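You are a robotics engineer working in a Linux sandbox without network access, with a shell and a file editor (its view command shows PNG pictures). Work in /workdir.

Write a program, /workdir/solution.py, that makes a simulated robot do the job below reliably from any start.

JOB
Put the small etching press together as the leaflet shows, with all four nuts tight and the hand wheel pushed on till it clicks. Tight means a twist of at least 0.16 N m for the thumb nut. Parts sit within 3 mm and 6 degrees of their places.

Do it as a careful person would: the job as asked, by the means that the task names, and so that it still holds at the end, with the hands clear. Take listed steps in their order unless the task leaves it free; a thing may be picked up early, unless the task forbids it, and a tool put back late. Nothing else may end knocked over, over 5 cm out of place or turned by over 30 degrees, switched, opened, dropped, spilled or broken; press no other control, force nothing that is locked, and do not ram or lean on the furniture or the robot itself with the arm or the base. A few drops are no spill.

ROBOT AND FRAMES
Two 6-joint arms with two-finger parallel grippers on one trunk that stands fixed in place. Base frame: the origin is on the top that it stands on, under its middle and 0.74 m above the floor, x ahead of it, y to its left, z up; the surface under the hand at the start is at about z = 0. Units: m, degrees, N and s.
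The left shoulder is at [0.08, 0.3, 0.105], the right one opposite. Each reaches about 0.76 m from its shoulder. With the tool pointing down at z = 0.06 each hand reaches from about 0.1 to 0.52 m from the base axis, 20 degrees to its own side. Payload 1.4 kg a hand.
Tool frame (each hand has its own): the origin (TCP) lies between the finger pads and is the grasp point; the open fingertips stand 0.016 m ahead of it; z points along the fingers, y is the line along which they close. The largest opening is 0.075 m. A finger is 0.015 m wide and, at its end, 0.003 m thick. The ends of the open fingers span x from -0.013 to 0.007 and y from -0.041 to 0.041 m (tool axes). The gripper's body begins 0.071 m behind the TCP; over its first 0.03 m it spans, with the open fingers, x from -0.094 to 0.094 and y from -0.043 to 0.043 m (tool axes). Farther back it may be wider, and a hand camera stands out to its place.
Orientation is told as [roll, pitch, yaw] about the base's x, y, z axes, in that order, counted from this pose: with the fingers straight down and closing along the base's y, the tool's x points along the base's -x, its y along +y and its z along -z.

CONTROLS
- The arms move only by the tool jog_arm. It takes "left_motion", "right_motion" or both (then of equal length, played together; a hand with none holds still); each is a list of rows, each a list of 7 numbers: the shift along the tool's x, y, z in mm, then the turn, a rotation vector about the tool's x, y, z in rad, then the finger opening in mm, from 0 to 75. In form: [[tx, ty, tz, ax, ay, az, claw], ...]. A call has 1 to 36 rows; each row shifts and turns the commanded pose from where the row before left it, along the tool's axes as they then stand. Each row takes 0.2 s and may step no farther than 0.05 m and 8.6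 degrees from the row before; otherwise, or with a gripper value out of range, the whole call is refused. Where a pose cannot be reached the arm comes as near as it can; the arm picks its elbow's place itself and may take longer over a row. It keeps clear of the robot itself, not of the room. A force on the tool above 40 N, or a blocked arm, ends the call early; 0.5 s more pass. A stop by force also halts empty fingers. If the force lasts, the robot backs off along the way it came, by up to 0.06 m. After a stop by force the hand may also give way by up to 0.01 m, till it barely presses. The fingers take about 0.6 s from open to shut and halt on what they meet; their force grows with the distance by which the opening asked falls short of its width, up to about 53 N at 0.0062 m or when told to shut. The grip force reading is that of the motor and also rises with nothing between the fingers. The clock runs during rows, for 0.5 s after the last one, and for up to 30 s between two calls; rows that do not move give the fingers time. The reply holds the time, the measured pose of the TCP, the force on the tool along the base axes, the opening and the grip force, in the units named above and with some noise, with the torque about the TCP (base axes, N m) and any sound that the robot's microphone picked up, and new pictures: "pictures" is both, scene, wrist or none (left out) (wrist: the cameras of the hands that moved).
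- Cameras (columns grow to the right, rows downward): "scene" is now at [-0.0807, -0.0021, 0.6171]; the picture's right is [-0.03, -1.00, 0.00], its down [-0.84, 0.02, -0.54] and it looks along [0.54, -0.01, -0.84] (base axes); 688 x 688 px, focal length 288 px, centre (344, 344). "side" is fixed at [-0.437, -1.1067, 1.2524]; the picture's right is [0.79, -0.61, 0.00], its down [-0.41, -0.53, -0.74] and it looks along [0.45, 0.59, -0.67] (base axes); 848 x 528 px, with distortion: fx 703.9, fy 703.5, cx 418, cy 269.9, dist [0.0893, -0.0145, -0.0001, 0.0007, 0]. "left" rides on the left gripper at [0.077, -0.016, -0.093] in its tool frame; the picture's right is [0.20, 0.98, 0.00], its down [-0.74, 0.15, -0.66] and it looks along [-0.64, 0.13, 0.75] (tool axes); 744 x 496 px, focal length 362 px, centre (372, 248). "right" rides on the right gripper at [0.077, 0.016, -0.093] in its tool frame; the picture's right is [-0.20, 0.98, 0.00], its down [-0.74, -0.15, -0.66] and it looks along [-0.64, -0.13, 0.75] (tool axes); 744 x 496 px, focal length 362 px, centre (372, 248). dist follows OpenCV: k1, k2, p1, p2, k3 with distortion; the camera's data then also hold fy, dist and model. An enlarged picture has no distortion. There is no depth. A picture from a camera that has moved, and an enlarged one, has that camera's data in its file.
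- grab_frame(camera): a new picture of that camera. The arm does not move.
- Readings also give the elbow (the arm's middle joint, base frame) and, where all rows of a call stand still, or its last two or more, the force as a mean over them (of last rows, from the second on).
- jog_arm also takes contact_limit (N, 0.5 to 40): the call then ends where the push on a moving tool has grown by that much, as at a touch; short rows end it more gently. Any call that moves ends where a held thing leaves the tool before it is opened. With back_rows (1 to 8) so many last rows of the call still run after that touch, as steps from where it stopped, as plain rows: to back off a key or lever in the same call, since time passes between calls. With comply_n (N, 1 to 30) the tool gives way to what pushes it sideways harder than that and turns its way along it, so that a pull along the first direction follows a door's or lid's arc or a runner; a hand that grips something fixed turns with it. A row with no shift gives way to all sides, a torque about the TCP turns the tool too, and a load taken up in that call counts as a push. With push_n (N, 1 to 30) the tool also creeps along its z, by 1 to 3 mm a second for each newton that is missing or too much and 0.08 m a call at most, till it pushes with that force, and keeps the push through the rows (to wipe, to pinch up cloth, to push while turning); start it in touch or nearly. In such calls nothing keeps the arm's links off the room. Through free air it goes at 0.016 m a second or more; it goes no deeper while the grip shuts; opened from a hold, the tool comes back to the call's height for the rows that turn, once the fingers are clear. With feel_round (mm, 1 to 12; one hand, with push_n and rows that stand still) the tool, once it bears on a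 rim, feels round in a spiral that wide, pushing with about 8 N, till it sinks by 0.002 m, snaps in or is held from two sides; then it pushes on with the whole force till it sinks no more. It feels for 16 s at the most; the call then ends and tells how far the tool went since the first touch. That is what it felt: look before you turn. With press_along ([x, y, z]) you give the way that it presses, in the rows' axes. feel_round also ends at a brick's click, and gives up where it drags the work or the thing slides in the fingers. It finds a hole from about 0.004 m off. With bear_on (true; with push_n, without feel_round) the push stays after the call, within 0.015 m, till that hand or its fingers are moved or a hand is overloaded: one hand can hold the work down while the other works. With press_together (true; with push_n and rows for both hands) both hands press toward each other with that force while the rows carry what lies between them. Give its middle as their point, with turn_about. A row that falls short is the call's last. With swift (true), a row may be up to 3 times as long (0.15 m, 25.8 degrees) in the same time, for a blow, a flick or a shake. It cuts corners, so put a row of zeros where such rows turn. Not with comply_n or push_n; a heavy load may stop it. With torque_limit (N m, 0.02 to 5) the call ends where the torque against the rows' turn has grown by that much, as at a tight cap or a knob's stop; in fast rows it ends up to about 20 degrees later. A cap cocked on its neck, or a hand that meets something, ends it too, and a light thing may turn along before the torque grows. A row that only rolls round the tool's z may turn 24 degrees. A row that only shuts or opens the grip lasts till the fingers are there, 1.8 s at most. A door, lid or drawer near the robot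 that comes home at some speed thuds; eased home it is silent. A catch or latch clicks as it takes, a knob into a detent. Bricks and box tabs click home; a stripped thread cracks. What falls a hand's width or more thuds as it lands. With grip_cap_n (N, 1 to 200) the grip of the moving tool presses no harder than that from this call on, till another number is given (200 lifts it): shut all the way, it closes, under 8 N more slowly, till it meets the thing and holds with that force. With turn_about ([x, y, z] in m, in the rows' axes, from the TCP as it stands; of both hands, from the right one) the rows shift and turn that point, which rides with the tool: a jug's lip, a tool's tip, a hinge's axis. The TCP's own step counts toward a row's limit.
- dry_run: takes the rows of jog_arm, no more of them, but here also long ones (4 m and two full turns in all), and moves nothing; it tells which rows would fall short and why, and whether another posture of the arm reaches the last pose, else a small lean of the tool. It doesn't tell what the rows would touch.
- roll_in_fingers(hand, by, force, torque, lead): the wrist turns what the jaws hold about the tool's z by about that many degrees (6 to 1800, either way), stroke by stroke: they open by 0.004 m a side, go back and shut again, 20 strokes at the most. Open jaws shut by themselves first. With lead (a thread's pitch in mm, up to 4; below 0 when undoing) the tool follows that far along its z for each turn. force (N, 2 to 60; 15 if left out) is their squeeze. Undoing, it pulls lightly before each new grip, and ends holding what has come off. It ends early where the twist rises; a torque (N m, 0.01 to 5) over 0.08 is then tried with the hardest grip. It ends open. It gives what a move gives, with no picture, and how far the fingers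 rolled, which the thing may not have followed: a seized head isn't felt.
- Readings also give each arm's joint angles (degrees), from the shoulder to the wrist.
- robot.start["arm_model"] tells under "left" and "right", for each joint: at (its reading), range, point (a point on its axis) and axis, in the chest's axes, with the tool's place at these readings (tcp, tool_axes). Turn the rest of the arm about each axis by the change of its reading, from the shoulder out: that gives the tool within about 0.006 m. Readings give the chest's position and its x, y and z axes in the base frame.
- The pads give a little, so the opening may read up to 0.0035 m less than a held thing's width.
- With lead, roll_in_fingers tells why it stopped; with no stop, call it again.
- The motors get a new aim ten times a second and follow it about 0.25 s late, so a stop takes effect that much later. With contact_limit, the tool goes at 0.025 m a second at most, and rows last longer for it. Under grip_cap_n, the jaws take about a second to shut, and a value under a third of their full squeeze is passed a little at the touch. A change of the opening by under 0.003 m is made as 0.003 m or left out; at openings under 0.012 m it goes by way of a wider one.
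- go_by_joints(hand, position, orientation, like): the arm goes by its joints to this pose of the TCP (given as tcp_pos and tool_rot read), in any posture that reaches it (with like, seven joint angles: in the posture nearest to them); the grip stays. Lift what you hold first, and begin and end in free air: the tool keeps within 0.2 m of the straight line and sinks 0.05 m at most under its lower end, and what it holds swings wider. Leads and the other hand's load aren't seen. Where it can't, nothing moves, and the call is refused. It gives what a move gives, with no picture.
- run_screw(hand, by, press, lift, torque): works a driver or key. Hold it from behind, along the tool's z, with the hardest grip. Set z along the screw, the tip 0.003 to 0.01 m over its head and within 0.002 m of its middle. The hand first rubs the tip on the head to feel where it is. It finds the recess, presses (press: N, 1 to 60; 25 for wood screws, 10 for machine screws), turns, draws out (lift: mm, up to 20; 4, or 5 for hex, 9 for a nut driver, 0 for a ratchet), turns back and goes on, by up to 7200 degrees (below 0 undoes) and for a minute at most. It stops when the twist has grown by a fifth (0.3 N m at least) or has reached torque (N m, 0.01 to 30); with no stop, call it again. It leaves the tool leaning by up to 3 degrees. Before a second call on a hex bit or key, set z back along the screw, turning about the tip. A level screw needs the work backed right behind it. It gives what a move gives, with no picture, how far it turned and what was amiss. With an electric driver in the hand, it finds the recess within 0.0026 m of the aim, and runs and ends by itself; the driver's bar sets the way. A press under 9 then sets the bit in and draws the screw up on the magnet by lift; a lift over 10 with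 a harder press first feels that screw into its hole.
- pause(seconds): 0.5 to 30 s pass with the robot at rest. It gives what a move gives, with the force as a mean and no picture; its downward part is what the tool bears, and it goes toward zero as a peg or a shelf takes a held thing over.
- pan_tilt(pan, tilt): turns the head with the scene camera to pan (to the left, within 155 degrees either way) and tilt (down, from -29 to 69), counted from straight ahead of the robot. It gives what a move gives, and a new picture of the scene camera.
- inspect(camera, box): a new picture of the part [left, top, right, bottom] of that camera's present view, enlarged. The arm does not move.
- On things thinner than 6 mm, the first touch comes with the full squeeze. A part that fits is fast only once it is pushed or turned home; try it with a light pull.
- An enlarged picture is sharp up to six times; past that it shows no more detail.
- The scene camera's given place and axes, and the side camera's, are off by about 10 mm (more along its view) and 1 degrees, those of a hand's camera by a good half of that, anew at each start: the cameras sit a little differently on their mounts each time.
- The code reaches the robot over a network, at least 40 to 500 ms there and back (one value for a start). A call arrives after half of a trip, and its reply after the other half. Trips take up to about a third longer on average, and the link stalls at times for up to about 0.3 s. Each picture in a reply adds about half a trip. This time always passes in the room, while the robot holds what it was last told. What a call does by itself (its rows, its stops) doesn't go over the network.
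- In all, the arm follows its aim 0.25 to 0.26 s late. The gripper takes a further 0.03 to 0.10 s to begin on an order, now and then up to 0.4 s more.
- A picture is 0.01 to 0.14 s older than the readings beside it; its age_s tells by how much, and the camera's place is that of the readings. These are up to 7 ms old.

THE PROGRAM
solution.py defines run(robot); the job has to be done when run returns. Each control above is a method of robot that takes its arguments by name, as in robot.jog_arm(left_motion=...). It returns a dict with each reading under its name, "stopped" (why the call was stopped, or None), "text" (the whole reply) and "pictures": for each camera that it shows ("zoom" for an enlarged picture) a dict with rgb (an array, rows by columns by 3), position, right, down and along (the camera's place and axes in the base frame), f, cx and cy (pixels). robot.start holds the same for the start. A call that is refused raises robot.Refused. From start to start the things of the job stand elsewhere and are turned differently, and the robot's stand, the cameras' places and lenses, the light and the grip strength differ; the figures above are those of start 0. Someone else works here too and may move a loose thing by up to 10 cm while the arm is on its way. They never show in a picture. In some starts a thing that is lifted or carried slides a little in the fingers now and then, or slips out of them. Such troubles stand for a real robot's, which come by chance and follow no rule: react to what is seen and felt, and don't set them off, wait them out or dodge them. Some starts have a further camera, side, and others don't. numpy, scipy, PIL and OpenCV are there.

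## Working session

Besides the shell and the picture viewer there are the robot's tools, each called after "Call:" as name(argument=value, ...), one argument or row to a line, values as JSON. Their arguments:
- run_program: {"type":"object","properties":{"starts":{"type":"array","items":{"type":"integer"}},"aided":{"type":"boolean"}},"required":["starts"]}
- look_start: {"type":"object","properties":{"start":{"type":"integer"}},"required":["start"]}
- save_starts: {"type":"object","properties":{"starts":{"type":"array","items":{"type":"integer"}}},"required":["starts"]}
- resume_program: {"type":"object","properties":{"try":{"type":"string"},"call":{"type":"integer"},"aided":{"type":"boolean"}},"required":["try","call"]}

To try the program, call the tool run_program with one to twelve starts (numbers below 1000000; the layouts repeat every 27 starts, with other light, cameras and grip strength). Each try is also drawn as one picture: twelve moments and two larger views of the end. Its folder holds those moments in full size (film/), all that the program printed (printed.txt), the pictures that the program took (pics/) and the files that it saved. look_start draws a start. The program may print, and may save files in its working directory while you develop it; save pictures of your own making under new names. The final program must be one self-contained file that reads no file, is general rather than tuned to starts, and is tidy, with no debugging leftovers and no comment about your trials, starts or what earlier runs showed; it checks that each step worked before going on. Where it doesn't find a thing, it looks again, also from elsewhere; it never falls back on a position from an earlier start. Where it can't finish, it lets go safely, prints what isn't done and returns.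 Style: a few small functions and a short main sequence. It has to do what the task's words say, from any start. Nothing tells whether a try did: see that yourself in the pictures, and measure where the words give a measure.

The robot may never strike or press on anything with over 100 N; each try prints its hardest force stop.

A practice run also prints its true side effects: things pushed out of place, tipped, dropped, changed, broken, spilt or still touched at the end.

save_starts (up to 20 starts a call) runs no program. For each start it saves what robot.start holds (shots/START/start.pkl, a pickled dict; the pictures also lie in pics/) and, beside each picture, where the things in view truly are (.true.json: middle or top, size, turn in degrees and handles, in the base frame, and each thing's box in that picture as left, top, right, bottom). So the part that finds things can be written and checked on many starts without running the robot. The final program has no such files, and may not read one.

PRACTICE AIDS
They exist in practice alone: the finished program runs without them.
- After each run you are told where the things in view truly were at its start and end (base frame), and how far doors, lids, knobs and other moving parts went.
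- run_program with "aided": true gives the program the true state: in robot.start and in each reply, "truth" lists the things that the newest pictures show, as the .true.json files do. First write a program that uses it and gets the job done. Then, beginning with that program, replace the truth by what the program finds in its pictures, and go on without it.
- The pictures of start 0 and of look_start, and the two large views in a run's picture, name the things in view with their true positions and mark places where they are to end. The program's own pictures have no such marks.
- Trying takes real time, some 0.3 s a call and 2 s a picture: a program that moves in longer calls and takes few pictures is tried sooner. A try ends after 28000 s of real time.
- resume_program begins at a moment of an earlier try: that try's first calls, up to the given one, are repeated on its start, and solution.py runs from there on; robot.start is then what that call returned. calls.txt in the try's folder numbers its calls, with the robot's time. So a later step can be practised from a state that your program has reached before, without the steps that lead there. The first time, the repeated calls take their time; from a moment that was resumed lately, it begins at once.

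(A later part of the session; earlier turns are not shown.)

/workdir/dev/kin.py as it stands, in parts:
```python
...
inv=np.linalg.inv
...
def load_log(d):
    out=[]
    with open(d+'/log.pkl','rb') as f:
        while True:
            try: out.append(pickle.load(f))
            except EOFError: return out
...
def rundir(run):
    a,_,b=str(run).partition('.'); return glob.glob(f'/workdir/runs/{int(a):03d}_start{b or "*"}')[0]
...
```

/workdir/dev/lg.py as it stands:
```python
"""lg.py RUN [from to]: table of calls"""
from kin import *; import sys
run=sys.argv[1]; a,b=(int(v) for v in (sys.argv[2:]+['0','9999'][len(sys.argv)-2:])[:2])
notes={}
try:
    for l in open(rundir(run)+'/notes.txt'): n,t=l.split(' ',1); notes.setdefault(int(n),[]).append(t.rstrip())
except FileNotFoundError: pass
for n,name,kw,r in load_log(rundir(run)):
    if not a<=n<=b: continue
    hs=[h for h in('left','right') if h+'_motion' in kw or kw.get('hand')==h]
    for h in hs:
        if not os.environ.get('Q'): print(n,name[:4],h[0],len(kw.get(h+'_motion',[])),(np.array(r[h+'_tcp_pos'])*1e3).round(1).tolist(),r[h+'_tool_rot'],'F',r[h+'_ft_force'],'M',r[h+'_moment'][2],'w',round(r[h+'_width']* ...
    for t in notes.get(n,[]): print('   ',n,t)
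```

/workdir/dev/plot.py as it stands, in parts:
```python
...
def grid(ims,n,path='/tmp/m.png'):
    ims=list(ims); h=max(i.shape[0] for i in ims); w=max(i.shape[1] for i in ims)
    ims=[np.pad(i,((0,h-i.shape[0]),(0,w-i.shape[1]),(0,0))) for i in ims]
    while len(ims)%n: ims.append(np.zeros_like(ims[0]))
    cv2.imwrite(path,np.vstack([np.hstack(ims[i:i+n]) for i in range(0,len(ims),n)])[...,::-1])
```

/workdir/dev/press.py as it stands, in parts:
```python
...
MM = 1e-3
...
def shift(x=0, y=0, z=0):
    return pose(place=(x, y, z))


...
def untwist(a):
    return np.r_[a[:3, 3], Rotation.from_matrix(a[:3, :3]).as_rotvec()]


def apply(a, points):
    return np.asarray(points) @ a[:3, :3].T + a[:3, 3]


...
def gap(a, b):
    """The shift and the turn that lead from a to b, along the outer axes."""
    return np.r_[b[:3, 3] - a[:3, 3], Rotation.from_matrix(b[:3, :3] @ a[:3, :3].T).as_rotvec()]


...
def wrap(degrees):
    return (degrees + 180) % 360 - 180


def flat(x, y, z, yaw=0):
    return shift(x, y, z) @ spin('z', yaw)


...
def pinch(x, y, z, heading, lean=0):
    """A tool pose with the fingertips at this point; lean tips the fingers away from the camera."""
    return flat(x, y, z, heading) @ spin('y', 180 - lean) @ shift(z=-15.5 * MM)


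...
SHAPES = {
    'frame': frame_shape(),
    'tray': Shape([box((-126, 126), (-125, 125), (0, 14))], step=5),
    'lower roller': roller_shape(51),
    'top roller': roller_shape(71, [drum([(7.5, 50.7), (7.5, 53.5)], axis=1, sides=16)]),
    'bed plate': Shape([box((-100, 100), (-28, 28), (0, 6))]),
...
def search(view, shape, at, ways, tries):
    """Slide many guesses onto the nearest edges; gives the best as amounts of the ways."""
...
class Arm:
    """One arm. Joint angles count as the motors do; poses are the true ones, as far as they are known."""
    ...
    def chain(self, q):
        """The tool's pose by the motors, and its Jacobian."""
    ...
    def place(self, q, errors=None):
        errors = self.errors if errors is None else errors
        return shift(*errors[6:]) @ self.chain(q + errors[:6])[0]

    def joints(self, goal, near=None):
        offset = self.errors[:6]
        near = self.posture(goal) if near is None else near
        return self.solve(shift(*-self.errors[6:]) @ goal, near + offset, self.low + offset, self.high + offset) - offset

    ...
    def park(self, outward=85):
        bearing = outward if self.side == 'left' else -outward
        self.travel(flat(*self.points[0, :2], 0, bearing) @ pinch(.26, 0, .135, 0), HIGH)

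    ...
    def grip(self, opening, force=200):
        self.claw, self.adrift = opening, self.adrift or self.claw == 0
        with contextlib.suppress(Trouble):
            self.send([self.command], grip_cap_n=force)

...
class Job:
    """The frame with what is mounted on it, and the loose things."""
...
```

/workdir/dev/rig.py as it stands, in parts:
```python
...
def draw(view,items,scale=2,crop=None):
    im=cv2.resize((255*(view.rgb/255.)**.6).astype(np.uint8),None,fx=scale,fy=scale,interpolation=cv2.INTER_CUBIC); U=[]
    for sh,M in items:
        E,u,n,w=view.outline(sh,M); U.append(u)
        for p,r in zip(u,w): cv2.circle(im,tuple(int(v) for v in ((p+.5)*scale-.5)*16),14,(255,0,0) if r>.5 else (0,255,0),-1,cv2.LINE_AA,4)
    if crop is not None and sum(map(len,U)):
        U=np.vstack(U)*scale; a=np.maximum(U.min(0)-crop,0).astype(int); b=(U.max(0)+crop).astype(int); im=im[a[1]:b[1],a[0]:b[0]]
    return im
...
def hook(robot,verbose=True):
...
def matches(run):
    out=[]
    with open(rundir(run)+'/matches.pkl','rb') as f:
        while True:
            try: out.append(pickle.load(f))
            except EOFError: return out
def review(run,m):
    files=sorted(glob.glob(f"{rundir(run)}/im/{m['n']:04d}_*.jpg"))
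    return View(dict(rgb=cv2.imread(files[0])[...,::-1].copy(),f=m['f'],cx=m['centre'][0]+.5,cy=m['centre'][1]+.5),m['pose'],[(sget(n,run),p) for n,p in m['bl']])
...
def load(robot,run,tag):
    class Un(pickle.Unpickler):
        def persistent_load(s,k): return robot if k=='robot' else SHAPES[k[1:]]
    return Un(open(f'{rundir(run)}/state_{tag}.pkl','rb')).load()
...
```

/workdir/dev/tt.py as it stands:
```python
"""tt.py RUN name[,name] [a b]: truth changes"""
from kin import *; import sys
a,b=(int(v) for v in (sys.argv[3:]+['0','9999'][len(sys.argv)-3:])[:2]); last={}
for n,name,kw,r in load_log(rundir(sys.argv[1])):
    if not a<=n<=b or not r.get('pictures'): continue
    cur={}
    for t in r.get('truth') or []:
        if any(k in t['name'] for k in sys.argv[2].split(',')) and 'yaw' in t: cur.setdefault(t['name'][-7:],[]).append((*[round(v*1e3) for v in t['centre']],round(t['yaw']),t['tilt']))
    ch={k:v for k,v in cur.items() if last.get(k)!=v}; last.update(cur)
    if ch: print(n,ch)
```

```bash
cd /workdir/dev; cat > nt.py <<'E'
"""nt.py RUN a b: yaw of the mounted nuts over time"""
from rig import *
run=sys.argv[1]; a,b=int(sys.argv[2]),int(sys.argv[3]); last={}; notes={}
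for l in open(rundir(run)+'/notes.txt'):
    n,t=l.split(' ',1)
    if 'TWIST' in t: notes[int(n)]=t.rstrip()
for n,name,kw,r in load_log(rundir(run)):
    if not a<=n<=b: continue
    if n in notes: print('    ',n,notes[n])
    T=r.get('truth') or []; fr=[flat(*t['centre'][:2],0,t['yaw']+180) for t in T if t['name']=='press frame']
    if not fr or not r.get('pictures'): continue
    ch={}
    for t in T:
        if t['name']=='thumb nut' and t['centre'][2]>.09:
            l=apply(inv(fr[0]),t['centre']); k='+-'[int(l[0]<0)]+'+-'[int(l[1]<0)]; y=round(t['yaw'])
            if k not in last or abs(wrap(y-last[k]))>1: ch[k]=(y,wrap(y-last.get(k,y))); last[k]=y
    if ch and (len(sys.argv)>4 or all(abs(v[1])<120 for v in ch.values())): print(n,ch)
E
python3 nt.py 28.2 386 960; echo; python3 nt.py 28.8 480 1030
```

```text
Traceback (most recent call last):
  File "/workdir/dev/nt.py", line 2, in <module>
    from rig import *
  File "/workdir/dev/rig.py", line 4, in <module>
    from kin import Log, load_log, rundir
  File "/workdir/dev/kin.py", line 3, in <module>
    from scipy.spatial.transform import Rotation as Rot
  File "scipy/spatial/_ckdtree.pyx", line 11, in init scipy.spatial._ckdtree
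  File "/workdir/dev/nt.py", line 4, in <module>
    for l in open(rundir(run)+'/notes.txt'):
                  ^^^^^^
NameError: name 'rundir' is not defined
Traceback (most recent call last):
  File "/workdir/dev/nt.py", line 2, in <module>
    from rig import *
  File "/workdir/dev/rig.py", line 4, in <module>
    from kin import Log, load_log, rundir
  File "/workdir/dev/kin.py", line 3, in <module>
    from scipy.spatial.transform import Rotation as Rot
  File "scipy/spatial/_ckdtree.pyx", line 11, in init scipy.spatial._ckdtree
  File "/workdir/dev/nt.py", line 4, in <module>
    for l in open(rundir(run)+'/notes.txt'):
                  ^^^^^^
NameError: name 'rundir' is not defined
```

```bash
cd /workdir/dev; mv nt.py nuty.py; rm -f __pycache__/nt.*; python3 nuty.py 28.2 386 960 2>&1 | tail -40; echo; python3 nuty.py 28.8 480 1030 2>&1 | tail -40
```

```text
403 {'++': (-64, 0)}
411 {'++': (-61, 3)}
     495 TWIST [0, -0.07, 0.19, 0.35, 0.4, 0.46] 21.8 -84.4
500 {'++': (-76, -16)}
523 {'-+': (141, 0)}
538 {'-+': (139, -2)}
     616 TWIST [0, -0.05, 0.15, 0.43, 0.52] 20.2 -66.2
621 {'-+': (121, -21)}
645 {'+-': (-71, 0)}
     739 TWIST [0, -0.15, 0.04, 0.27, 0.52, 0.52] 21.6 -66.2
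744 {'+-': (-104, -35)}
765 {'--': (39, 0)}
774 {'--': (37, -2)}
     858 TWIST [0, -0.03, 0.22, 0.36, 0.38, 0.39] 21.8 -88.0
863 {'--': (26, -10)}
     879 TWIST [0, 0.04, 0.24, 0.48, 0.57] 20.3 -91.7
890 {'++': (-85, -9)}
     898 TWIST [0, 0.06, 0.23, 0.48, 0.58] 21.2 -96.4
909 {'-+': (118, -3)}
     917 TWIST [0, -0.1, 0.06, 0.4, 0.54] 20.3 -77.1
928 {'+-': (-107, -3)}
     936 TWIST [0, 0.09, 0.37, 0.53, 0.55] 21.4 -89.0
948 {'--': (17, -9)}

485 {'++': (-2, 0)}
     494 TWIST [0, -0.14, 0.03, 0.3, 0.48, 0.52] 20.2 -78.1
499 {'++': (-6, -4)}
539 {'-+': (10, 0)}
     638 TWIST [0, 0.06, 0.28, 0.42, 0.45] 20.2 -72.8
643 {'-+': (-5, -12)}
665 {'+-': (-98, 0)}
677 {'+-': (-96, 2)}
     708 TWIST [0, -0.06, 0.14, 0.09, 0.12, 0.15, 0.1, 0.18, 0.14, 0.08, 0.12, 0.1, 0.14, 0.12, 0.12, 0.12] 20.5 87.9
     760 TWIST [0, 0.05, 0.14, 0.16, 0.16, 0.15, 0.13, 0.11, 0.12, 0.13, 0.15, 0.12, 0.15, 0.1, 0.12, 0.13] 21.4 60.5
     796 TWIST [0, 0.02, 0.22, 0.36, 0.35, 0.4, 0.43] 20.5 -28.7
801 {'+-': (-110, -78)}
822 {'--': (-12, 0)}
831 {'--': (-9, 3)}
     918 TWIST [0, 0.03, 0.17, 0.11, 0.12, 0.12, 0.12, 0.13, 0.1, 0.13, 0.11, 0.16, 0.11, 0.11, 0.11, 0.12] 20.5 64.6
     931 TWIST [0, 0.12, 0.32, 0.4, 0.45] 20.5 -56.8
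936 {'--': (-25, -42)}
     953 TWIST [0, -0.1, 0.14, 0.35, 0.58, 0.6] 20.2 -70.0
964 {'++': (-15, -9)}
     971 TWIST [0, 0.15, 0.4, 0.55] 21.8 -91.9
982 {'-+': (-11, -6)}
     990 TWIST [0, 0.17, 0.32, 0.51, 0.59] 21.8 -88.0
1001 {'+-': (-119, -9)}
     1009 TWIST [0, 0.12, 0.37, 0.49, 0.54] 20.5 -90.6
1022 {'--': (-33, -8)}
```

```bash
cd /workdir/dev; J=1 python3 lg.py 28.5 913 960 | cut -c1-260 | grep -v "follow miss"
```

```text
913 jog_ r 2 [156.6, -69.6, 107.3] [0.1, -2.5, 154.7] F [0.8, 2.9, 0.6] M -0.09 w 36.0 0 ('q', [75.5, -3.8, 111.9, 71.5, 87.5, -79.2])  
914 jog_ r 1 [156.6, -69.6, 107.3] [0.1, -2.5, 154.8] F [0.2, 2.5, 1.8] M -0.07 w 36.0 0 ('q', [75.5, -3.8, 111.9, 71.5, 87.5, -79.3])  
915 jog_ r 6 [157.1, -71.7, 137.7] [0.2, -2.5, 155.8] F [-2.1, -5.0, -3.7] M -0.08 w 36.0 0 ('q', [75.4, -4.4, 105.5, 78.6, 87.5, -80.4])  
916 jog_ r 1 [156.8, -71.2, 137.2] [0.2, -2.5, 155.7] F [0.2, 1.0, 1.2] M 0.01 w 67.2 0 ('q', [75.4, -4.2, 105.5, 78.5, 87.5, -80.3])  
917 go_b r 0 [157.0, -70.1, 136.9] [0.6, -2.5, 155.2] F [-1.4, -6.9, -4.6] M 0.08 w 67.2 0 ('q', [75.4, -3.6, 105.0, 78.8, 87.4, -79.9])  
918 jog_ r 19 [167.7, -312.3, 139.4] [-4.1, -4.1, 63.5] F [2.7, 2.9, 3.9] M 0.13 w 67.2 0 ('q', [11.0, -36.7, 125.6, 85.3, 89.3, -52.3])  
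919 jog_ r 4 [165.7, -310.6, 103.0] [2.2, -1.6, 63.4] F [0.5, 1.3, 3.1] M -0.09 w 67.2 0 ('q', [9.5, -32.0, 132.3, 80.6, 87.4, -53.9])  
    920 match hand wheel 0.86 moved [-0.6 -13.0 -2.0 | -0.9 1.0 -0.0]
921 jog_ r 5 [173.8, -305.3, 78.0] [1.9, -1.0, 64.5] F [0.5, -2.4, 3.3] M 0.11 w 67.2 0 ('q', [12.2, -29.8, 137.0, 73.6, 88.1, -52.3])  ["right hand out of reach, approached as far as the arm can: row 4 (row 4: the arm would meet the robot's body; short by 0.0
    921 TROUBLE the right arm was stopped (out of reach)
922 jog_ l 2 [88.6, 556.3, 152.0] [-1.9, -0.1, 87.1] F [0.0, -5.3, -2.2] M 0.03 w 40.4 0 ('q', [-85.2, 6.5, 91.5, 81.8, 88.1, 1.9])  
923 jog_ l 2 [88.4, 556.4, 152.2] [-2.1, -0.1, 87.1] F [0.9, -1.8, -0.1] M 0.03 w 40.4 0 ('q', [-85.3, 6.5, 91.5, 81.7, 87.9, 1.8])  
924 jog_ l 3 [88.3, 556.5, 152.2] [-2.1, -0.1, 87.1] F [0.6, -2.4, 1.1] M 0.02 w 40.4 0 ('q', [-85.3, 6.5, 91.5, 81.7, 87.9, 1.8])  
925 jog_ r 2 [174.2, -305.3, 77.7] [1.8, -1.0, 64.4] F [0.7, -1.8, 3.9] M 0.13 w 67.2 0 ('q', [12.2, -29.8, 137.1, 73.4, 88.1, -52.3])  
926 jog_ r 2 [174.9, -304.5, 76.4] [1.8, -0.7, 64.4] F [0.8, -3.0, 3.1] M 0.07 w 67.2 0 ('q', [12.6, -29.3, 137.1, 73.2, 88.3, -51.8])  
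927 jog_ r 9 [174.3, -304.3, 134.3] [-2.8, -1.1, 64.1] F [1.4, -2.9, -5.1] M 0.08 w 67.2 0 ('q', [16.1, -32.3, 125.3, 84.2, 91.1, -48.0])  
928 jog_ l 4 [91.1, 565.9, 150.5] [-2.1, -1.1, 86.7] F [-1.8, -5.5, -2.4] M 0.03 w 40.4 0 ('q', [-84.9, 7.8, 90.3, 80.8, 87.9, 1.8])  
929 go_b r 0 [174.1, -305.9, 140.2] [-3.3, -1.5, 63.4] F [-0.9, 3.3, -4.5] M -0.08 w 67.2 0 ('q', [15.4, -32.8, 124.2, 85.1, 91.0, -48.1])  
930 jog_ r 34 [89.9, -559.7, 150.9] [2.5, -0.3, -86.0] F [0.9, 5.4, -2.3] M 0.08 w 67.2 0 ('q', [-85.2, 7.2, 91.1, 81.5, 87.5, 0.8])  
    934 match shape29 0.85 moved [5.7 1.9 -8.3 | 0.0 0.0 -0.7]
    934 match shape29 0.34 moved [-22.0 -8.3 -23.5 | 0.0 0.0 9.8]
    934 match shape29 0.29 moved [-3.8 -8.0 -3.0 | 0.0 0.0 20.1]
    934 match shape29 0.31 moved [-21.3 -5.2 -17.8 | 0.0 0.0 -2.0]
    934 match shape29 0.84 moved [7.2 -1.8 -8.2 | 0.0 0.0 0.8]
    934 match shape29 0.40 moved [8.2 -6.1 -3.6 | 0.0 0.0 20.6]
    934 match shape29 0.91 moved [7.6 -1.9 -8.7 | 0.0 0.0 -24.2]
    934 match tray 0.77 moved [16.2 -11.7 -21.7 | 0.0 0.0 -1.8]
    934 match tray 0.77 moved [13.4 9.5 -19.0 | 0.0 0.0 -2.6]
    934 match tray 0.22 moved [-9.3 -16.5 -17.9 | 0.0 0.0 -0.5]
    934 match hand wheel 0.92 moved [6.2 -6.6 -13.3 | 0.0 0.0 -0.1]
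    934 SURVEY [187.6 -34.6 0.0 | 0.0 0.0 1.5] [-1.2 -11.7 0.0 | 0.0 0.0 0.0] 2 {'hand wheel': [[175.0, -302.0]]}
935 jog_ r 1 [89.8, -561.1, 151.5] [2.6, -0.5, -86.2] F [-0.3, 4.5, -2.1] M 0.1 w 67.2 0 ('q', [-85.3, 7.2, 90.8, 81.4, 87.5, 0.9])  
936 jog_ r 21 [170.4, -274.8, 144.0] [8.6, -0.5, -69.0] F [2.1, -3.9, 3.3] M 0.11 w 67.2 0 ('q', [-12.8, -39.0, 126.2, 85.4, 85.6, 56.4])  
937 jog_ r 4 [169.7, -276.4, 105.7] [0.3, 2.5, -70.5] F [-1.2, -2.4, 3.0] M 0.14 w 67.2 0 ('q', [-11.2, -32.6, 132.6, 80.9, 87.7, 59.3])  
    938 match hand wheel 0.90 moved [-0.1 -11.2 -3.4 | -0.8 0.9 -0.2]
939 jog_ r 6 [180.1, -307.4, 70.3] [0.1, 1.4, -72.0] F [1.5, 2.8, 4.6] M -0.07 w 67.2 0 ('q', [-21.6, -28.2, 138.4, 70.6, 88.9, 50.3])  
940 jog_ r 3 [180.7, -305.3, 68.4] [1.8, 0.1, -70.5] F [2.1, -4.0, 3.8] M -0.04 w 67.2 0 ('q', [-20.5, -30.4, 139.6, 69.4, 88.8, 50.0])  ["right hand out of reach, approached as far as the arm can: row 2 (row 2: the arm would meet the robot's body; short by 0.
    940 TROUBLE the right arm was stopped (out of reach)
941 jog_ l 2 [91.7, 568.4, 151.7] [-2.2, -1.5, 86.6] F [1.7, 2.8, 2.7] M 0.12 w 40.4 0 ('q', [-84.9, 8.0, 89.8, 80.6, 87.8, 1.7])  
942 jog_ l 2 [92.4, 568.2, 151.2] [-2.2, -1.5, 86.5] F [-0.2, -1.5, -1.3] M 0.03 w 40.4 0 ('q', [-84.7, 8.0, 89.8, 80.7, 87.8, 1.7])  
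943 jog_ l 3 [92.4, 568.2, 151.2] [-2.2, -1.5, 86.5] F [0.3, -1.6, -0.4] M 0.01 w 40.4 0 ('q', [-84.7, 8.0, 89.8, 80.7, 87.8, 1.7])  
944 jog_ r 2 [180.8, -305.3, 67.8] [1.8, 0.1, -70.5] F [0.7, -0.7, 2.1] M -0.03 w 67.2 0 ('q', [-20.5, -30.3, 139.8, 69.2, 88.8, 50.0])  
945 jog_ r 2 [181.1, -306.0, 67.6] [1.9, 0.0, -70.7] F [1.9, 0.0, 3.0] M -0.09 w 67.2 0 ('q', [-20.7, -30.3, 139.8, 69.1, 88.8, 50.0])  
946 jog_ r 10 [181.2, -305.0, 140.1] [3.8, -1.4, -70.5] F [-0.4, 1.6, -4.2] M -0.04 w 67.2 0 ('q', [-20.5, -31.8, 123.8, 84.2, 88.6, 50.0])  
947 jog_ l 4 [89.9, 561.7, 150.2] [-2.2, -0.5, 86.9] F [1.8, 5.6, 2.1] M 0.09 w 40.4 0 ('q', [-85.2, 7.4, 90.9, 81.1, 87.8, 1.7])  
948 go_b r 0 [180.5, -306.0, 143.7] [3.8, -1.3, -70.9] F [0.2, 2.8, -5.3] M -0.09 w 67.2 0 ('q', [-21.2, -31.8, 123.0, 85.1, 88.5, 49.7])  
949 jog_ r 19 [89.7, -558.7, 151.1] [2.6, -0.5, -85.9] F [-0.3, 7.0, -4.3] M -0.07 w 67.2 0 ('q', [-85.2, 6.7, 91.5, 81.2, 87.4, 0.7])  
    953 match shape29 0.93 moved [5.1 -0.5 -10.5 | 0.0 0.0 -0.7]
    953 match shape29 0.31 moved [7.8 -11.2 -21.0 | 0.0 0.0 -6.8]
    953 match shape29 0.23 moved [-7.4 -12.1 -7.7 | 0.0 0.0 22.5]
    953 match shape29 0.27 moved [7.0 -10.9 -16.0 | 0.0 0.0 -32.2]
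    953 match shape29 0.93 moved [8.2 -2.0 -9.5 | 0.0 0.0 0.8]
    953 match shape29 0.40 moved [7.1 -7.0 -0.4 | 0.0 0.0 19.3]
    953 match shape29 0.93 moved [8.9 -2.1 -10.5 | 0.0 0.0 -24.2]
    953 match tray 0.76 moved [16.3 -11.7 -21.7 | 0.0 0.0 -1.8]
    953 match tray 0.77 moved [13.4 9.5 -19.0 | 0.0 0.0 -2.6]
    953 match tray 0.27 moved [-11.3 5.7 4.6 | 0.0 0.0 -0.5]
    953 match hand wheel 0.91 moved [6.3 -6.7 -13.4 | 0.0 0.0 0.0]
    953 SURVEY [187.6 -34.6 0.0 | 0.0 0.0 1.5] [-1.7 -11.6 0.0 | 0.0 0.0 0.0] 2 {'hand wheel': [[174.0, -302.0]]}
954 jog_ r 1 [89.6, -560.1, 152.0] [2.6, -0.8, -86.0] F [0.5, 6.0, -2.5] M -0.03 w 67.2 0 ('q', [-85.3, 6.8, 91.2, 81.2, 87.4, 0.7])  
955 jog_ r 21 [180.9, -274.2, 144.7] [10.7, 3.5, -97.3] F [1.1, -3.2, 3.5] M 0.06 w 67.2 0 ('q', [-15.7, -44.2, 128.6, 85.5, 85.1, 82.4])  
956 jog_ r 4 [180.5, -276.2, 105.9] [-0.5, 2.2, -100.6] F [-0.9, -2.1, 3.4] M 0.1 w 67.2 0 ('q', [-13.0, -35.8, 133.8, 82.6, 87.8, 87.5])  
    957 match hand wheel 0.88 moved [1.1 -11.7 -3.8 | -0.9 0.9 0.1]
958 jog_ r 7 [181.4, -304.2, 76.5] [-0.4, 1.3, -101.4] F [0.9, 1.7, 3.3] M -0.12 w 67.2 0 ('q', [-24.3, -33.9, 139.6, 75.0, 88.8, 77.0])  ["right hand out of reach, approached as far as the arm can: row 6 (row 6: the arm would meet the robot's body; short by 0
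    958 TROUBLE the right arm was stopped (out of reach)
959 jog_ l 2 [89.9, 560.6, 150.1] [-2.3, -0.4, 86.8] F [-0.5, -2.7, -0.4] M 0.02 w 40.4 0 ('q', [-85.1, 7.2, 91.2, 81.1, 87.8, 1.7])  
960 jog_ l 2 [89.1, 560.7, 150.0] [-2.3, -0.4, 87.0] F [0.7, -0.5, 0.4] M 0.07 w 40.4 0 ('q', [-85.4, 7.2, 91.2, 81.1, 87.7, 1.6])  
```

```bash
cd /workdir/dev; python3 - <<'E'
import json,glob,numpy as np
for s in range(14):
    T={}
    for f in glob.glob(f'/workdir/shots/{s}/pics/*.true.json'):
        d=json.load(open(f)); d=d if isinstance(d,list) else d.get('things',d)
        for t in d: T[t['name'],tuple(t.get('centre',t.get('middle',(0,0,0))))]=t
    w=[k[1][:2] for k in T if k[0]=='hand wheel']; n=sorted([round(np.hypot(k[1][0]-.08,k[1][1]+.3),3) for k in T if k[0]=='thumb nut'])
    print(s,w,[round(np.hypot(a-.08,b+.3),3) for a,b in w],n[:1])
E
cat > ../solution.py <<'E'
import sys; sys.path.insert(0,'/workdir/dev')
from rig import *
import re
def run(robot):
    robot=hook(robot); job=Job(robot,[]); arm=job.right; arm.grip(67); arm.park(0); rng=np.random.default_rng(0); out=[]
    for k in range(700):
        r,b,h,lean=rng.uniform(.05,.19),rng.uniform(-80,100),rng.uniform(-110,110),rng.choice([0,0,-15,-30,-40,15])
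        at=flat(.08,-.3,0,b)@pinch(r,0,.012,h,lean)
        qs=[arm.joints(shift(z=z)@at) for z in np.linspace(.12,0,16)]
        if norm(gap(arm.place(qs[-1]),at))>.01: continue
        mid=[arm.command+(qs[0]-arm.command)*s for s in np.linspace(0,1,13)[1:]]
        ps=[arm.chain(q)[0] for q in [arm.command]+mid+qs[1:]]
        rows=[[*(untwist(inv(a)@c)/(MM,MM,MM,1,1,1)).tolist(),67.] for a,c in zip(ps,ps[1:])]
        try: t=robot.r.dry_run(right_motion=rows)['text']
        except robot.Refused as e: t='REFUSED '+str(e)
        out.append((r,b,h,lean,mid+qs[1:],t))
        if k<6: print(round(r,3),round(b),round(h),lean,t[:400])
    pickle.dump(out,open('dry.pkl','wb'))
E
```

```text
0 [(0.259, -0.312)] [np.float64(0.179)] [np.float64(0.315)]
1 [(0.303, -0.384)] [np.float64(0.238)] [np.float64(0.314)]
2 [(0.186, -0.281)] [np.float64(0.108)] [np.float64(0.299)]
3 [(0.3, -0.36)] [np.float64(0.228)] [np.float64(0.177)]
4 [(0.208, -0.394)] [np.float64(0.159)] [np.float64(0.277)]
5 [(0.179, -0.305)] [np.float64(0.099)] [np.float64(0.17)]
6 [(0.3, -0.36)] [np.float64(0.228)] [np.float64(0.167)]
7 [(0.228, -0.387)] [np.float64(0.172)] [np.float64(0.273)]
8 [(0.279, -0.36)] [np.float64(0.208)] [np.float64(0.28)]
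9 [(0.222, -0.259)] [np.float64(0.148)] [np.float64(0.205)]
10 [(0.211, -0.341)] [np.float64(0.137)] [np.float64(0.283)]
11 [(0.112, -0.16)] [np.float64(0.144)] [np.float64(0.099)]
12 [(0.21, -0.336)] [np.float64(0.135)] [np.float64(0.263)]
13 [(0.299, -0.385)] [np.float64(0.235)] [np.float64(0.261)]
```

Call:
run_program(
  starts=[5],
  aided=true,
)

```text
start 5: the program ran to its end; ended at 288 s after 701 calls; force stops 0; side effects: none; picture: runs/029_start5/film.png
truly, at the start (base frame, m): press frame middle [0.355, -0.047, 0.05], turned -168.0 degrees; lower roller middle [0.323, 0.15, 0.019], turned -91.0 degrees; bed plate middle [0.445, 0.216, 0.016], turned -91.0 degrees; felt pad middle [0.299, -0.244, 0.015], turned -91.0 degrees; top roller middle [0.315, 0.225, 0.019], turned -91.0 degrees; bearing bar middle [0.38, -0.225, 0.016], turned -91.0 degrees; bearing bar middle [0.445, -0.226, 0.016], turned -91.0 degrees; thumb nut middle [0.294, -0.497, 0.007], turned 143.0 degrees; thumb nut middle [0.364, -0.367, 0.012], turned -105.0 degrees; thumb nut middle [0.398, -0.448, 0.007], turned -117.0 degrees; thumb nut middle [0.209, -0.411, 0.007], turned 141.0 degrees; hand wheel middle [0.179, -0.305, 0.015], turned -83.0 degrees; fittings tray middle [0.369, -0.285, 0.008], turned -91.0 degrees; roller tray middle [0.37, 0.218, 0.007], turned -91.0 degrees; yellow t-shirt middle [0.603, -0.421, 0.032], its own corners (two of the hem, then the upper outer ends) [[0.524, -0.425, 0.001], [0.596, -0.417, 0.001], [0.652, -0.519, 0.001], [0.548, -0.344, 0.001]], the middle of its top edge [0.687, -0.443, 0.005], 21% lying open; fern print tea towel middle [0.614, 0.422, 0.029], its own corners [[0.506, 0.454, 0.001], [0.582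, 0.358, 0.001], [0.649, 0.361, 0.001], [0.599, 0.512, 0.001]], 22% lying open
truly, at the end (base frame, m): press frame middle [0.355, -0.047, 0.05], turned -168.0 degrees; lower roller middle [0.323, 0.15, 0.019], turned -91.0 degrees; bed plate middle [0.445, 0.216, 0.016], turned -91.0 degrees; felt pad middle [0.299, -0.244, 0.015], turned -91.0 degrees; top roller middle [0.315, 0.225, 0.019], turned -91.0 degrees; bearing bar middle [0.38, -0.225, 0.016], turned -91.0 degrees; bearing bar middle [0.445, -0.226, 0.016], turned -91.0 degrees; thumb nut middle [0.294, -0.497, 0.007], turned 143.0 degrees; thumb nut middle [0.364, -0.367, 0.012], turned -105.0 degrees; thumb nut middle [0.398, -0.448, 0.007], turned -117.0 degrees; thumb nut middle [0.209, -0.411, 0.007], turned 141.0 degrees; hand wheel middle [0.179, -0.305, 0.015], turned -83.0 degrees; roller tray middle [0.37, 0.218, 0.007], turned -91.0 degrees; fittings tray middle [0.369, -0.285, 0.008], turned -91.0 degrees; fern print tea towel middle [0.614, 0.422, 0.029], its own corners [[0.506, 0.454, 0.001], [0.582, 0.358, 0.001], [0.649, 0.361, 0.001], [0.599, 0.512, 0.001]], 22% lying open; yellow t-shirt middle [0.603, -0.421, 0.032], its own corners (two of the hem, then the upper outer ends) [[0.524, -0.425, 0.001], [0.596, -0.417, 0.001], [0.652, -0.519, 0.001], [0.548, -0.344, 0.001]], the middle of its top edge [0.687, -0.443, 0.005], 21% lying open
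0.139 -31 -101 0 every row is in reach
0.164 84 23 0 every row is in reach
0.152 18 96 0 every row is in reach
0.05 74 -103 -40 right hand would fall short: row 12, 13, 14, 15, 16, 17, 18, 19, 20, 21, 22, 23, 24, 25, 26, 27 (row 12: the arm would meet the robot's body; short by 0.015 m and 2.0 degrees; no clear posture reaches the last pose from here)
0.152 -48 80 0 every row is in reach
0.092 -4 -104 -30 right hand would fall short: row 18, 19, 20, 21, 22, 23, 24, 25, 26, 27 (row 18: the arm would meet the robot's body; short by 0.009 m and 1.0 degrees; no clear posture reaches the last pose from here; it does with the tool turned by [4.0, 12.0, 8.0] degrees about the base axes)
```

```bash
cd /workdir/dev; cat > d1.py <<'E'
from rig import *; import re
from scipy.optimize import minimize
D=pickle.load(open(rundir('29.5')+'/dry.pkl','rb'))
class R:
    def __init__(s,run): s.start=dict(load_log(rundir(run))[0][3])
arm=Arm(R('29.5'),'right'); print(arm.points.round(3), np.degrees(arm.low).round(), np.degrees(arm.high).round())
X=[];Y=[];S=[]; why={}
for r,b,h,lean,qs,t in D:
    m=re.search(r'\(row (\d+): ([^;]*);',t); k=int(m.group(1))-1 if m else 99
    if m: why[m.group(2)]=why.get(m.group(2),0)+1
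    elif 'every' not in t: why[t[:40]]=why.get(t[:40],0)+1; continue
    if m and 'body' not in m.group(2): continue
    for i,q in enumerate(qs):
        if i>=8 and i<=k: X.append(arm.chain(q)[0]); Y.append(i==k)
    S.append((r,b,h,lean,k))
print(why,len(X),sum(Y)); X=np.array(X); Y=np.array(Y); S=np.array(S); pickle.dump((X,Y,S),open('/tmp/dry.pkl','wb'))
for lean in (0,-15,-30,-40):
    print('lean',lean)
    for lo,hi in ((0,25),(25,50),(50,80),(80,110)):
        s=S[(S[:,3]==lean)&(abs(S[:,2])>=lo)&(abs(S[:,2])<hi)]
        print('  h',lo,hi,'max bad r',np.sort(s[s[:,4]<99,0])[-3:].round(3),'min good r',np.sort(s[s[:,4]==99,0])[:3].round(3))
E
python3 d1.py
```

```text
[[ 0.06  -0.3    0.064]
 [ 0.08  -0.3    0.105]
 [ 0.194 -0.299  0.343]
 [ 0.446 -0.297  0.362]
 [ 0.485 -0.296  0.288]
 [ 0.445 -0.296  0.253]] [-146.  -86.    4.  -86.    4. -116.] [170. 116. 172.  86. 176. 116.]
{"the arm would meet the robot's body": 326} 10262 326
lean 0
  h 0 25 max bad r [0.142 0.143 0.146] min good r [0.116 0.126 0.133]
  h 25 50 max bad r [0.119 0.122 0.134] min good r [0.089 0.091 0.102]
  h 50 80 max bad r [0.13  0.144 0.147] min good r [0.111 0.114 0.116]
  h 80 110 max bad r [0.142 0.149 0.149] min good r [0.109 0.11  0.114]
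lean -15
  h 0 25 max bad r [0.106 0.107 0.12 ] min good r [0.113 0.115 0.128]
  h 25 50 max bad r [0.104 0.107 0.147] min good r [0.091 0.116 0.117]
  h 50 80 max bad r [0.113 0.122 0.142] min good r [0.105 0.113 0.115]
  h 80 110 max bad r [0.129 0.138 0.146] min good r [0.109 0.11  0.12 ]
lean -30
  h 0 25 max bad r [0.077 0.103 0.149] min good r [0.071 0.078 0.097]
  h 25 50 max bad r [0.103 0.107 0.117] min good r [0.074 0.084 0.092]
  h 50 80 max bad r [0.093 0.111 0.124] min good r [0.106 0.122 0.124]
  h 80 110 max bad r [0.116 0.14  0.141] min good r [0.111 0.14  0.14 ]
lean -40
  h 0 25 max bad r [0.061 0.088] min good r [0.067 0.074 0.075]
  h 25 50 max bad r [0.079 0.084 0.084] min good r [0.069 0.086 0.091]
  h 50 80 max bad r [0.118 0.145 0.178] min good r [0.089 0.093 0.101]
  h 80 110 max bad r [0.117 0.118 0.122] min good r [0.102 0.109 0.125]
```

```bash
cd /workdir/dev; cat > d2.py <<'E'
import numpy as np,pickle
from scipy.optimize import minimize
X,Y,S=pickle.load(open('/tmp/dry.pkl','rb'))
nxt=np.r_[Y[1:],False]; keep=Y|nxt|(np.arange(len(Y))%3==0); X,Y=X[keep],Y[keep]
def parts(p):
    cx,h,px,pr=p[:4]; out=[]
    for a in p[4:].reshape(-1,6):
        t=np.linspace(0,1,7)[:,None]; pts=np.array([a[0],a[5]*0,a[1]])*(1-t)+np.array([a[2],a[5],a[3]])*t
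        W=np.einsum('nij,kj->nki',X[:,:3,:3],pts)*1e-3+X[:,None,:3,3]
        d=np.sqrt((W[...,0]-cx*1e-3)**2+(W[...,1]+.3)**2+np.maximum(W[...,2]-h*1e-3,0)**2)*1e3
        d2=np.hypot(W[...,0]-px*1e-3,W[...,1])*1e3-pr
        out+=[d.min(1)-a[4],d2.min(1)-a[4]]
    return np.array(out)
def loss(p,s):
    c=parts(p).min(0); return (np.logaddexp(0,np.where(Y,c,-c)/s)*np.where(Y,3,1)).sum()
for p in ([70,110,30,10, -80,-90,80,-90,80,0], [70,110,30,10, -80,-90,80,-90,80,0, 0,0,0,-150,70,0],[70,110,30,10, -80,-90,60,-90,80,0, 0,0,0,-150,70,0, 77,-93,77,-120,70,16]):
    p=np.array(p,float)
    for s in (6,3,2): p=minimize(loss,p,args=(s,),method='BFGS',options=dict(maxiter=60,eps=.05)).x
    C=parts(p); c=C.min(0); print(p.round(),round(loss(p,2)),'bad called clear',np.sort(c[Y])[-8:].round(),'clear called bad',np.sort(c[~Y])[:8].round(),np.bincount(C.argmin(0)[Y]))
E
time python3 d2.py
```

```text
[  49.   84.   49.  -27.  -15.  -48.   29. -105.  140.   13.] 2207 bad called clear [15. 16. 17. 17. 17. 19. 23. 24.] clear called bad [-43. -35. -35. -33. -31. -31. -30. -30.] [322   4]
[  49.   82.   -1.  -73.  -62.  -87.   97.  -62.   75.   21.  -19.  -34.
  -61. -176.  137.  -46.] 1698 bad called clear [15. 16. 16. 18. 18. 19. 20. 23.] clear called bad [-28. -25. -22. -21. -20. -19. -19. -19.] [ 49   0 271   6]
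[  49.   83.    4.  -72.  -59.  -87.   92.  -64.   78.   23.  -20.  -32.
  -55. -179.  135.  -50.   86. -105.   78. -119.   64.   17.] 1693 bad called clear [16. 17. 17. 18. 19. 19. 21. 24.] clear called bad [-29. -24. -21. -21. -19. -19. -19. -18.] [ 51   0 266   7   2]
real	4m4.522s
user	3m42.092s
sys	0m4.541s
```

```bash
cd /workdir/dev; Q=1 python3 lg.py 28.5 563 600 | grep -v "follow miss\|shape\|tray" | cut -c1-220 | head -50; Q=1 python3 lg.py 28.8 504 512 | grep -v "follow miss" | cut -c1-200;  python3 - <<'E'
from rig import *; from plot import grid
ims=[]
for run,ns in (('28.5',(568,587)),('28.8',(511,))):
    M=matches(run)
    for n in ns:
        ms=[m for m in M if m['n']==n]; ims.append(draw(review(run,ms[0]),[(SHAPES['thumb nut'],ms[0]['at'])],.9))
grid(ims,2)
E
```

```text
    563 match thumb nut 0.95 moved [-0.6 0.0 0.1 | -0.1 -0.1 0.0]
    563 SEAT thumb nut [-0.6 0.0 0.1 | -0.1 -0.1 0.0] 0.95 [([0.159, 0.009, 0.095], -108.0, 0), ([0.364, -0.367, 0.012], -105.0, 0), ([0.398, -0.448, 0.007], -117.0, 0), ([0.211, 0.011, 0.095], 159.0, 0)] [([0.186, -0.03
    563 STATE mount8 1295.6
    568 match thumb nut 0.34 moved [43.7 -21.8 12.4 | -5.8 4.0 0.2]
    568 match thumb nut 0.20 moved [13.0 -22.6 2.0 | -0.6 -2.4 -0.5]
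    568 match thumb nut 0.20 moved [8.5 -21.6 6.3 | 0.0 -1.6 -0.2]
    568 match thumb nut 0.00 moved [-4.5 -64.5 13.8 | 9.9 -7.5 2.3]
    568 match thumb nut 0.24 moved [3.3 53.0 -10.8 | -0.7 -0.2 -0.2]
    568 match thumb nut 0.26 moved [49.7 -11.5 20.9 | 2.3 -0.3 2.0]
    568 match thumb nut 0.21 moved [13.1 -19.5 0.7 | -1.1 -0.6 0.2]
    568 TROUBLE the thumb nut is not where it was
    580 match hand wheel 0.92 moved [6.2 -6.7 -13.4 | 0.0 0.0 -0.1]
    580 match thumb nut 0.96 moved [1.4 -1.3 0.4 | 0.0 0.0 0.1]
    580 match thumb nut 0.97 moved [1.7 -2.2 2.3 | 0.0 0.0 -0.2]
    580 match thumb nut 0.51 moved [2.5 -1.4 5.8 | 0.0 0.0 0.0]
    580 match thumb nut 0.58 moved [-2.3 2.7 2.7 | -0.3 1.1 0.3]
    580 match thumb nut 0.44 moved [-1.6 2.1 10.0 | 0.5 -1.8 0.4]
    580 match thumb nut 0.56 moved [-3.0 1.9 -10.9 | -2.3 -1.2 0.7]
    580 match thumb nut 0.51 moved [-1.5 3.0 6.0 | -2.3 -0.7 -0.6]
    580 match thumb nut 0.46 moved [-3.8 6.0 10.1 | -2.1 -1.4 -0.9]
    580 match thumb nut 0.49 moved [2.6 -1.3 6.0 | 0.6 0.8 0.3]
    580 match thumb nut 0.45 moved [-1.9 -2.4 0.8 | 0.0 0.0 -0.1]
    580 match thumb nut 0.40 moved [-4.3 -1.8 -5.1 | -0.3 -0.1 0.0]
    580 match thumb nut 0.49 moved [-6.4 -2.6 1.2 | 0.8 -1.7 -0.2]
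    580 match thumb nut 0.43 moved [-3.9 -2.7 4.3 | 1.1 -0.7 0.2]
    580 match thumb nut 0.37 moved [-1.0 -2.2 2.5 | -0.6 1.1 -0.3]
    580 match thumb nut 0.48 moved [-0.2 -0.3 -0.4 | -0.2 1.0 0.3]
    580 match thumb nut 0.50 moved [-1.7 0.2 -3.5 | -0.2 -1.0 -0.4]
    580 match thumb nut 0.35 moved [-1.3 2.3 -7.4 | 0.0 0.0 -0.0]
    580 match thumb nut 0.28 moved [0.5 3.0 -6.3 | -1.3 -1.0 -0.1]
    580 match thumb nut 0.27 moved [-2.0 1.3 -6.9 | -1.4 0.8 0.6]
    580 match thumb nut 0.36 moved [-1.9 -0.9 -1.7 | 0.6 0.1 -0.2]
    580 match thumb nut 0.35 moved [-1.2 -0.6 -1.8 | -0.5 -0.6 -0.0]
    580 match thumb nut 0.41 moved [2.0 3.7 -0.6 | -1.5 -1.0 -0.7]
    580 match thumb nut 0.35 moved [1.5 6.8 -7.3 | -2.2 0.5 -0.5]
    580 match thumb nut 0.40 moved [-1.3 -2.0 -7.5 | 0.0 0.0 -0.0]
    580 match thumb nut 0.37 moved [-4.1 1.1 -3.7 | 0.1 -1.4 -0.6]
    580 match thumb nut 0.44 moved [-6.0 -0.9 -10.5 | -0.0 -1.8 -0.1]
    580 match thumb nut 0.43 moved [-2.8 -4.0 -16.2 | 0.8 -1.0 0.2]
    580 match thumb nut 0.41 moved [0.9 -6.3 -11.2 | 2.3 0.4 0.3]
    580 match thumb nut 0.41 moved [2.3 -4.6 -3.1 | 1.3 0.6 0.5]
    580 match thumb nut 0.45 moved [1.6 0.1 0.8 | 1.7 0.8 0.5]
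    580 SURVEY [189.5 -32.3 0.0 | 0.0 0.0 1.2] [0.9 -9.5 0.0 | 0.0 0.0 0.0] 2 {'hand wheel': [[177.0, -300.0]], 'thumb nut': [[386.0, -441.0], [358.0, -365.0]]}
    584 match thumb nut 0.98 moved [6.2 -17.3 -6.0 | -0.5 1.1 -0.2]
    584 match thumb nut 0.98 moved [6.1 -16.8 -8.8 | -19.0 -6.3 -0.1]
    584 match thumb nut 0.98 moved [5.5 -17.2 -8.6 | -4.4 -17.9 0.2]
    584 match thumb nut 0.98 moved [5.3 -17.4 -8.2 | 14.0 -10.6 -0.7]
    584 match thumb nut 0.55 moved [2.9 -15.0 3.1 | 5.2 -1.9 0.5]
    584 match thumb nut 0.59 moved [4.8 -15.3 -0.1 | -3.0 6.0 -1.0]
    584 match thumb nut 0.98 moved [6.3 -16.6 -8.6 | -14.6 13.5 0.2]
    504 match shape20 0.89 moved [-0.6 -0.8 0.1 | -0.1 0.0 0.1]
    504 match thumb nut 0.92 moved [0.1 0.0 0.0 | 0.1 0.0 0.1]
    504 SEAT thumb nut [0.1 0.0 0.0 | 0.1 0.0 0.1] 0.92 [([0.215, 0.017, 0.095], -6.0, 0), ([0.466, -0.339, 0.012], -57.0, 0), ([0.424, -0.473, 0.007], -89.0, 0), ([0.321, -0.443, 0.007], 169.0, 0)] [
    504 STATE mount7 923.9
    508 match thumb nut 0.97 moved [1.8 -23.1 0.1 | -0.9 -0.5 -0.4]
    508 match thumb nut 0.97 moved [1.5 -22.5 -3.0 | -16.4 -9.6 -1.0]
    508 match thumb nut 0.86 moved [1.0 -23.2 -3.8 | -0.5 -15.9 -0.3]
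    508 match thumb nut 0.99 moved [0.6 -23.3 -1.3 | 14.7 -9.6 -0.1]
    508 match thumb nut 0.48 moved [0.8 -26.6 3.2 | 0.4 4.6 -0.9]
    508 match thumb nut 0.78 moved [2.0 -22.9 0.6 | -3.7 8.1 -1.2]
    508 match thumb nut 0.99 moved [2.1 -22.4 -3.0 | -16.4 9.0 -0.3]
    511 match thumb nut 0.26 moved [14.9 10.3 1.9 | -0.2 0.3 0.2]
    511 TROUBLE the thumb nut is not where it was
```

View /tmp/m.png

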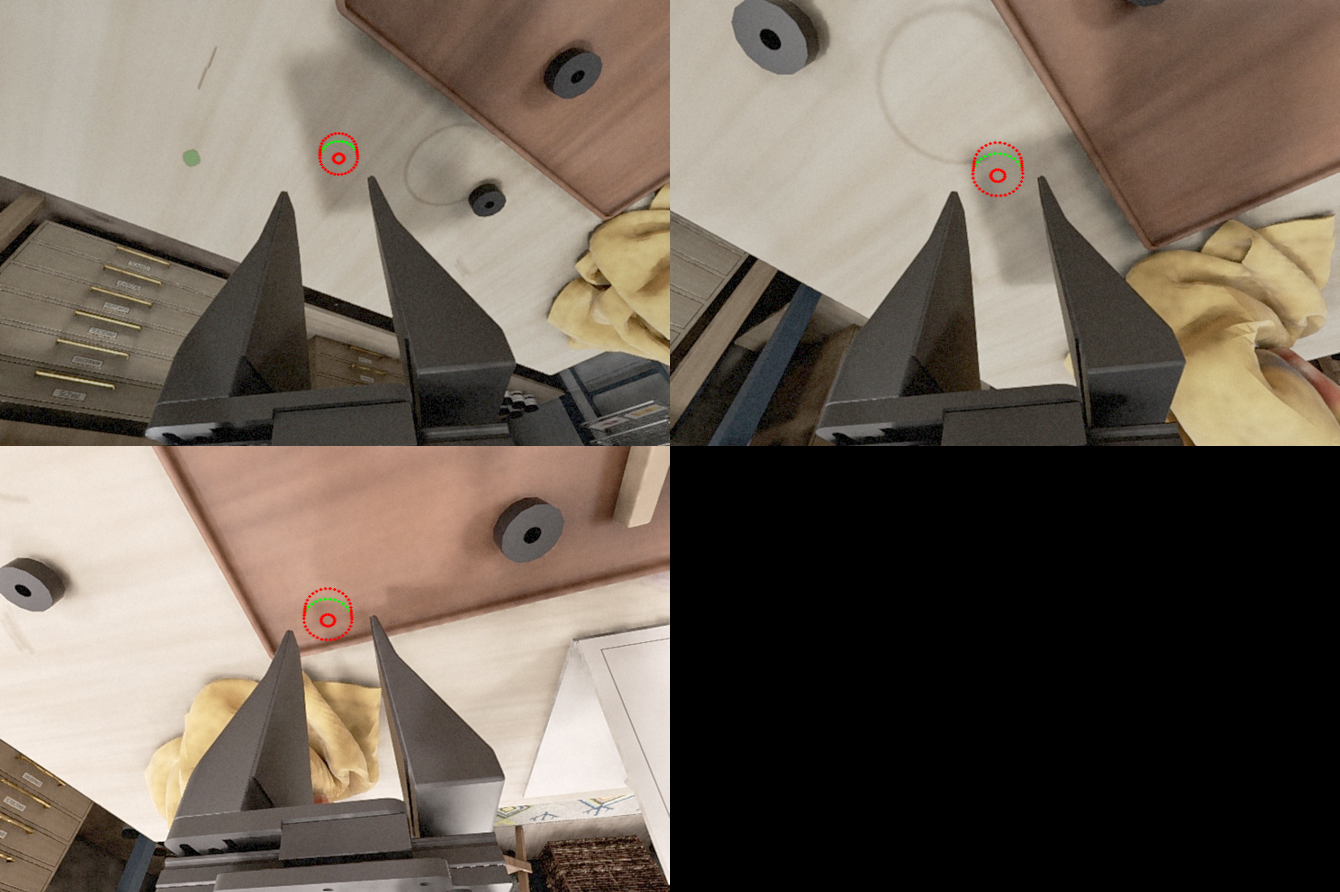

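```bash
cd /workdir/dev; python3 tt.py 28.5 nut 560 600 | cut -c1-200; grep SURVEY ../runs/028_start5/notes.txt | head -2 | cut -c1-420; echo; python3 tt.py 28.8 nut 505 530| cut -c1-200;  python3 lg.py 28.8 505 512 | grep -v match | cut -c1-200
```

```text
563 {'umb nut': [(159, 9, 95, -108, 0), (364, -367, 12, -105, 0), (398, -448, 7, -117, 0), (211, 11, 95, 159, 0)]}
587 {'umb nut': [(159, 9, 95, -108, 0), (364, -367, 12, -105, 0), (309, -478, 7, -114, 0), (211, 11, 95, 159, 0)]}
12 SURVEY [353.8 -41.4 0.0 | 0.0 0.0 11.1] [0.0 0.0 0.0 | 0.0 0.0 0.0] 2 {'bed plate': [[453.0, 214.0]], 'felt': [[295.0, -233.0]], 'hand wheel': [[176.0, -290.0]], 'bearing bar': [[373.0, -216.0], [437.0, -217.0]], 'lower roller': [[327.0, 152.0]], 'thumb nut': [[202.0, -393.0], [385.0, -432.0], [283.0, -477.0], [358.0, -355.0]], 'top roller': [[331.0, 226.0]]}
66 SURVEY [187.5 -26.4 0.0 | 0.0 0.0 2.0] [-1.6 -3.2 0.0 | 0.0 0.0 0.0] 2 {'bed plate': [[451.0, 211.0]], 'felt': [[293.0, -236.0]], 'hand wheel': [[174.0, -293.0]], 'bearing bar': [[372.0, -219.0], [435.0, -220.0]], 'lower roller': [[325.0, 149.0]], 'thumb nut': [[201.0, -396.0], [281.0, -480.0], [356.0, -358.0], [384.0, -435.0]], 'top roller': [[329.0, 223.0]]}

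508 {'umb nut': [(215, 17, 95, -6, 0), (466, -339, 12, -57, 0), (424, -473, 7, -89, 0), (321, -443, 7, 169, 0)]}
511 {'umb nut': [(215, 17, 95, -6, 0), (444, -253, 12, -60, 0), (424, -473, 7, -89, 0), (321, -443, 7, 169, 0)]}
505 jog_ r 1 [216.0, 13.3, 144.1] [0.7, -1.5, 149.6] F [-3.1, -7.2, -3.0] M 0.0 w 33.0 0   
506 jog_ r 32 [441.5, -318.7, 142.3] [0.1, -4.2, -1.9] F [-11.1, 0.9, -6.7] M 0.13 w 33.0 0   
    506    follow miss [-1.2 -0.3 -0.4 | -0.7 0.1 0.3] dq [ 0.25 -0.29  0.57 -0.2   0.69 -0.08] bias [-0.2  0.2 -0.3  0.1  0.   0. ]
507 jog_ r 5 [443.4, -317.5, 95.4] [1.2, 0.5, -2.2] F [-0.1, 1.2, 3.1] M 0.02 w 33.0 0   
    507    follow miss [-0.0 0.1 0.5 | 0.0 0.1 0.0] dq [-0.    0.14 -0.33  0.3  -0.04 -0.  ] bias [-0.2  0.1 -0.1 -0.1  0.   0. ]
509 jog_ r 5 [466.9, -343.0, 76.7] [0.0, -0.8, -2.7] F [-7.4, 2.3, -1.4] M -0.11 w 33.0 0   
    509    follow miss [1.5 -2.6 1.4 | 0.0 -0.5 -0.3] dq [-0.37 -0.11 -0.21 -0.22 -0.09 -0.05] bias [ 0.1  0.2 -0.   0.1  0.1  0.1]
510 jog_ r 4 [463.7, -335.9, 49.1] [0.1, 0.1, -1.8] F [3.0, -0.4, 3.1] M -0.02 w 33.0 0   
    510    follow miss [-1.8 2.9 -1.1 | 0.1 0.3 0.4] dq [ 0.36 -0.18  0.61 -0.11 -0.07 -0.05] bias [ 0.1  0.2 -0.4  0.1  0.1  0.1]
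    511 TROUBLE the thumb nut is not where it was
512 jog_ l 2 [81.2, 546.9, 158.1] [0.7, 1.5, 90.0] F [-2.0, -6.1, -2.9] M 0.09 w 40.3 0   
```

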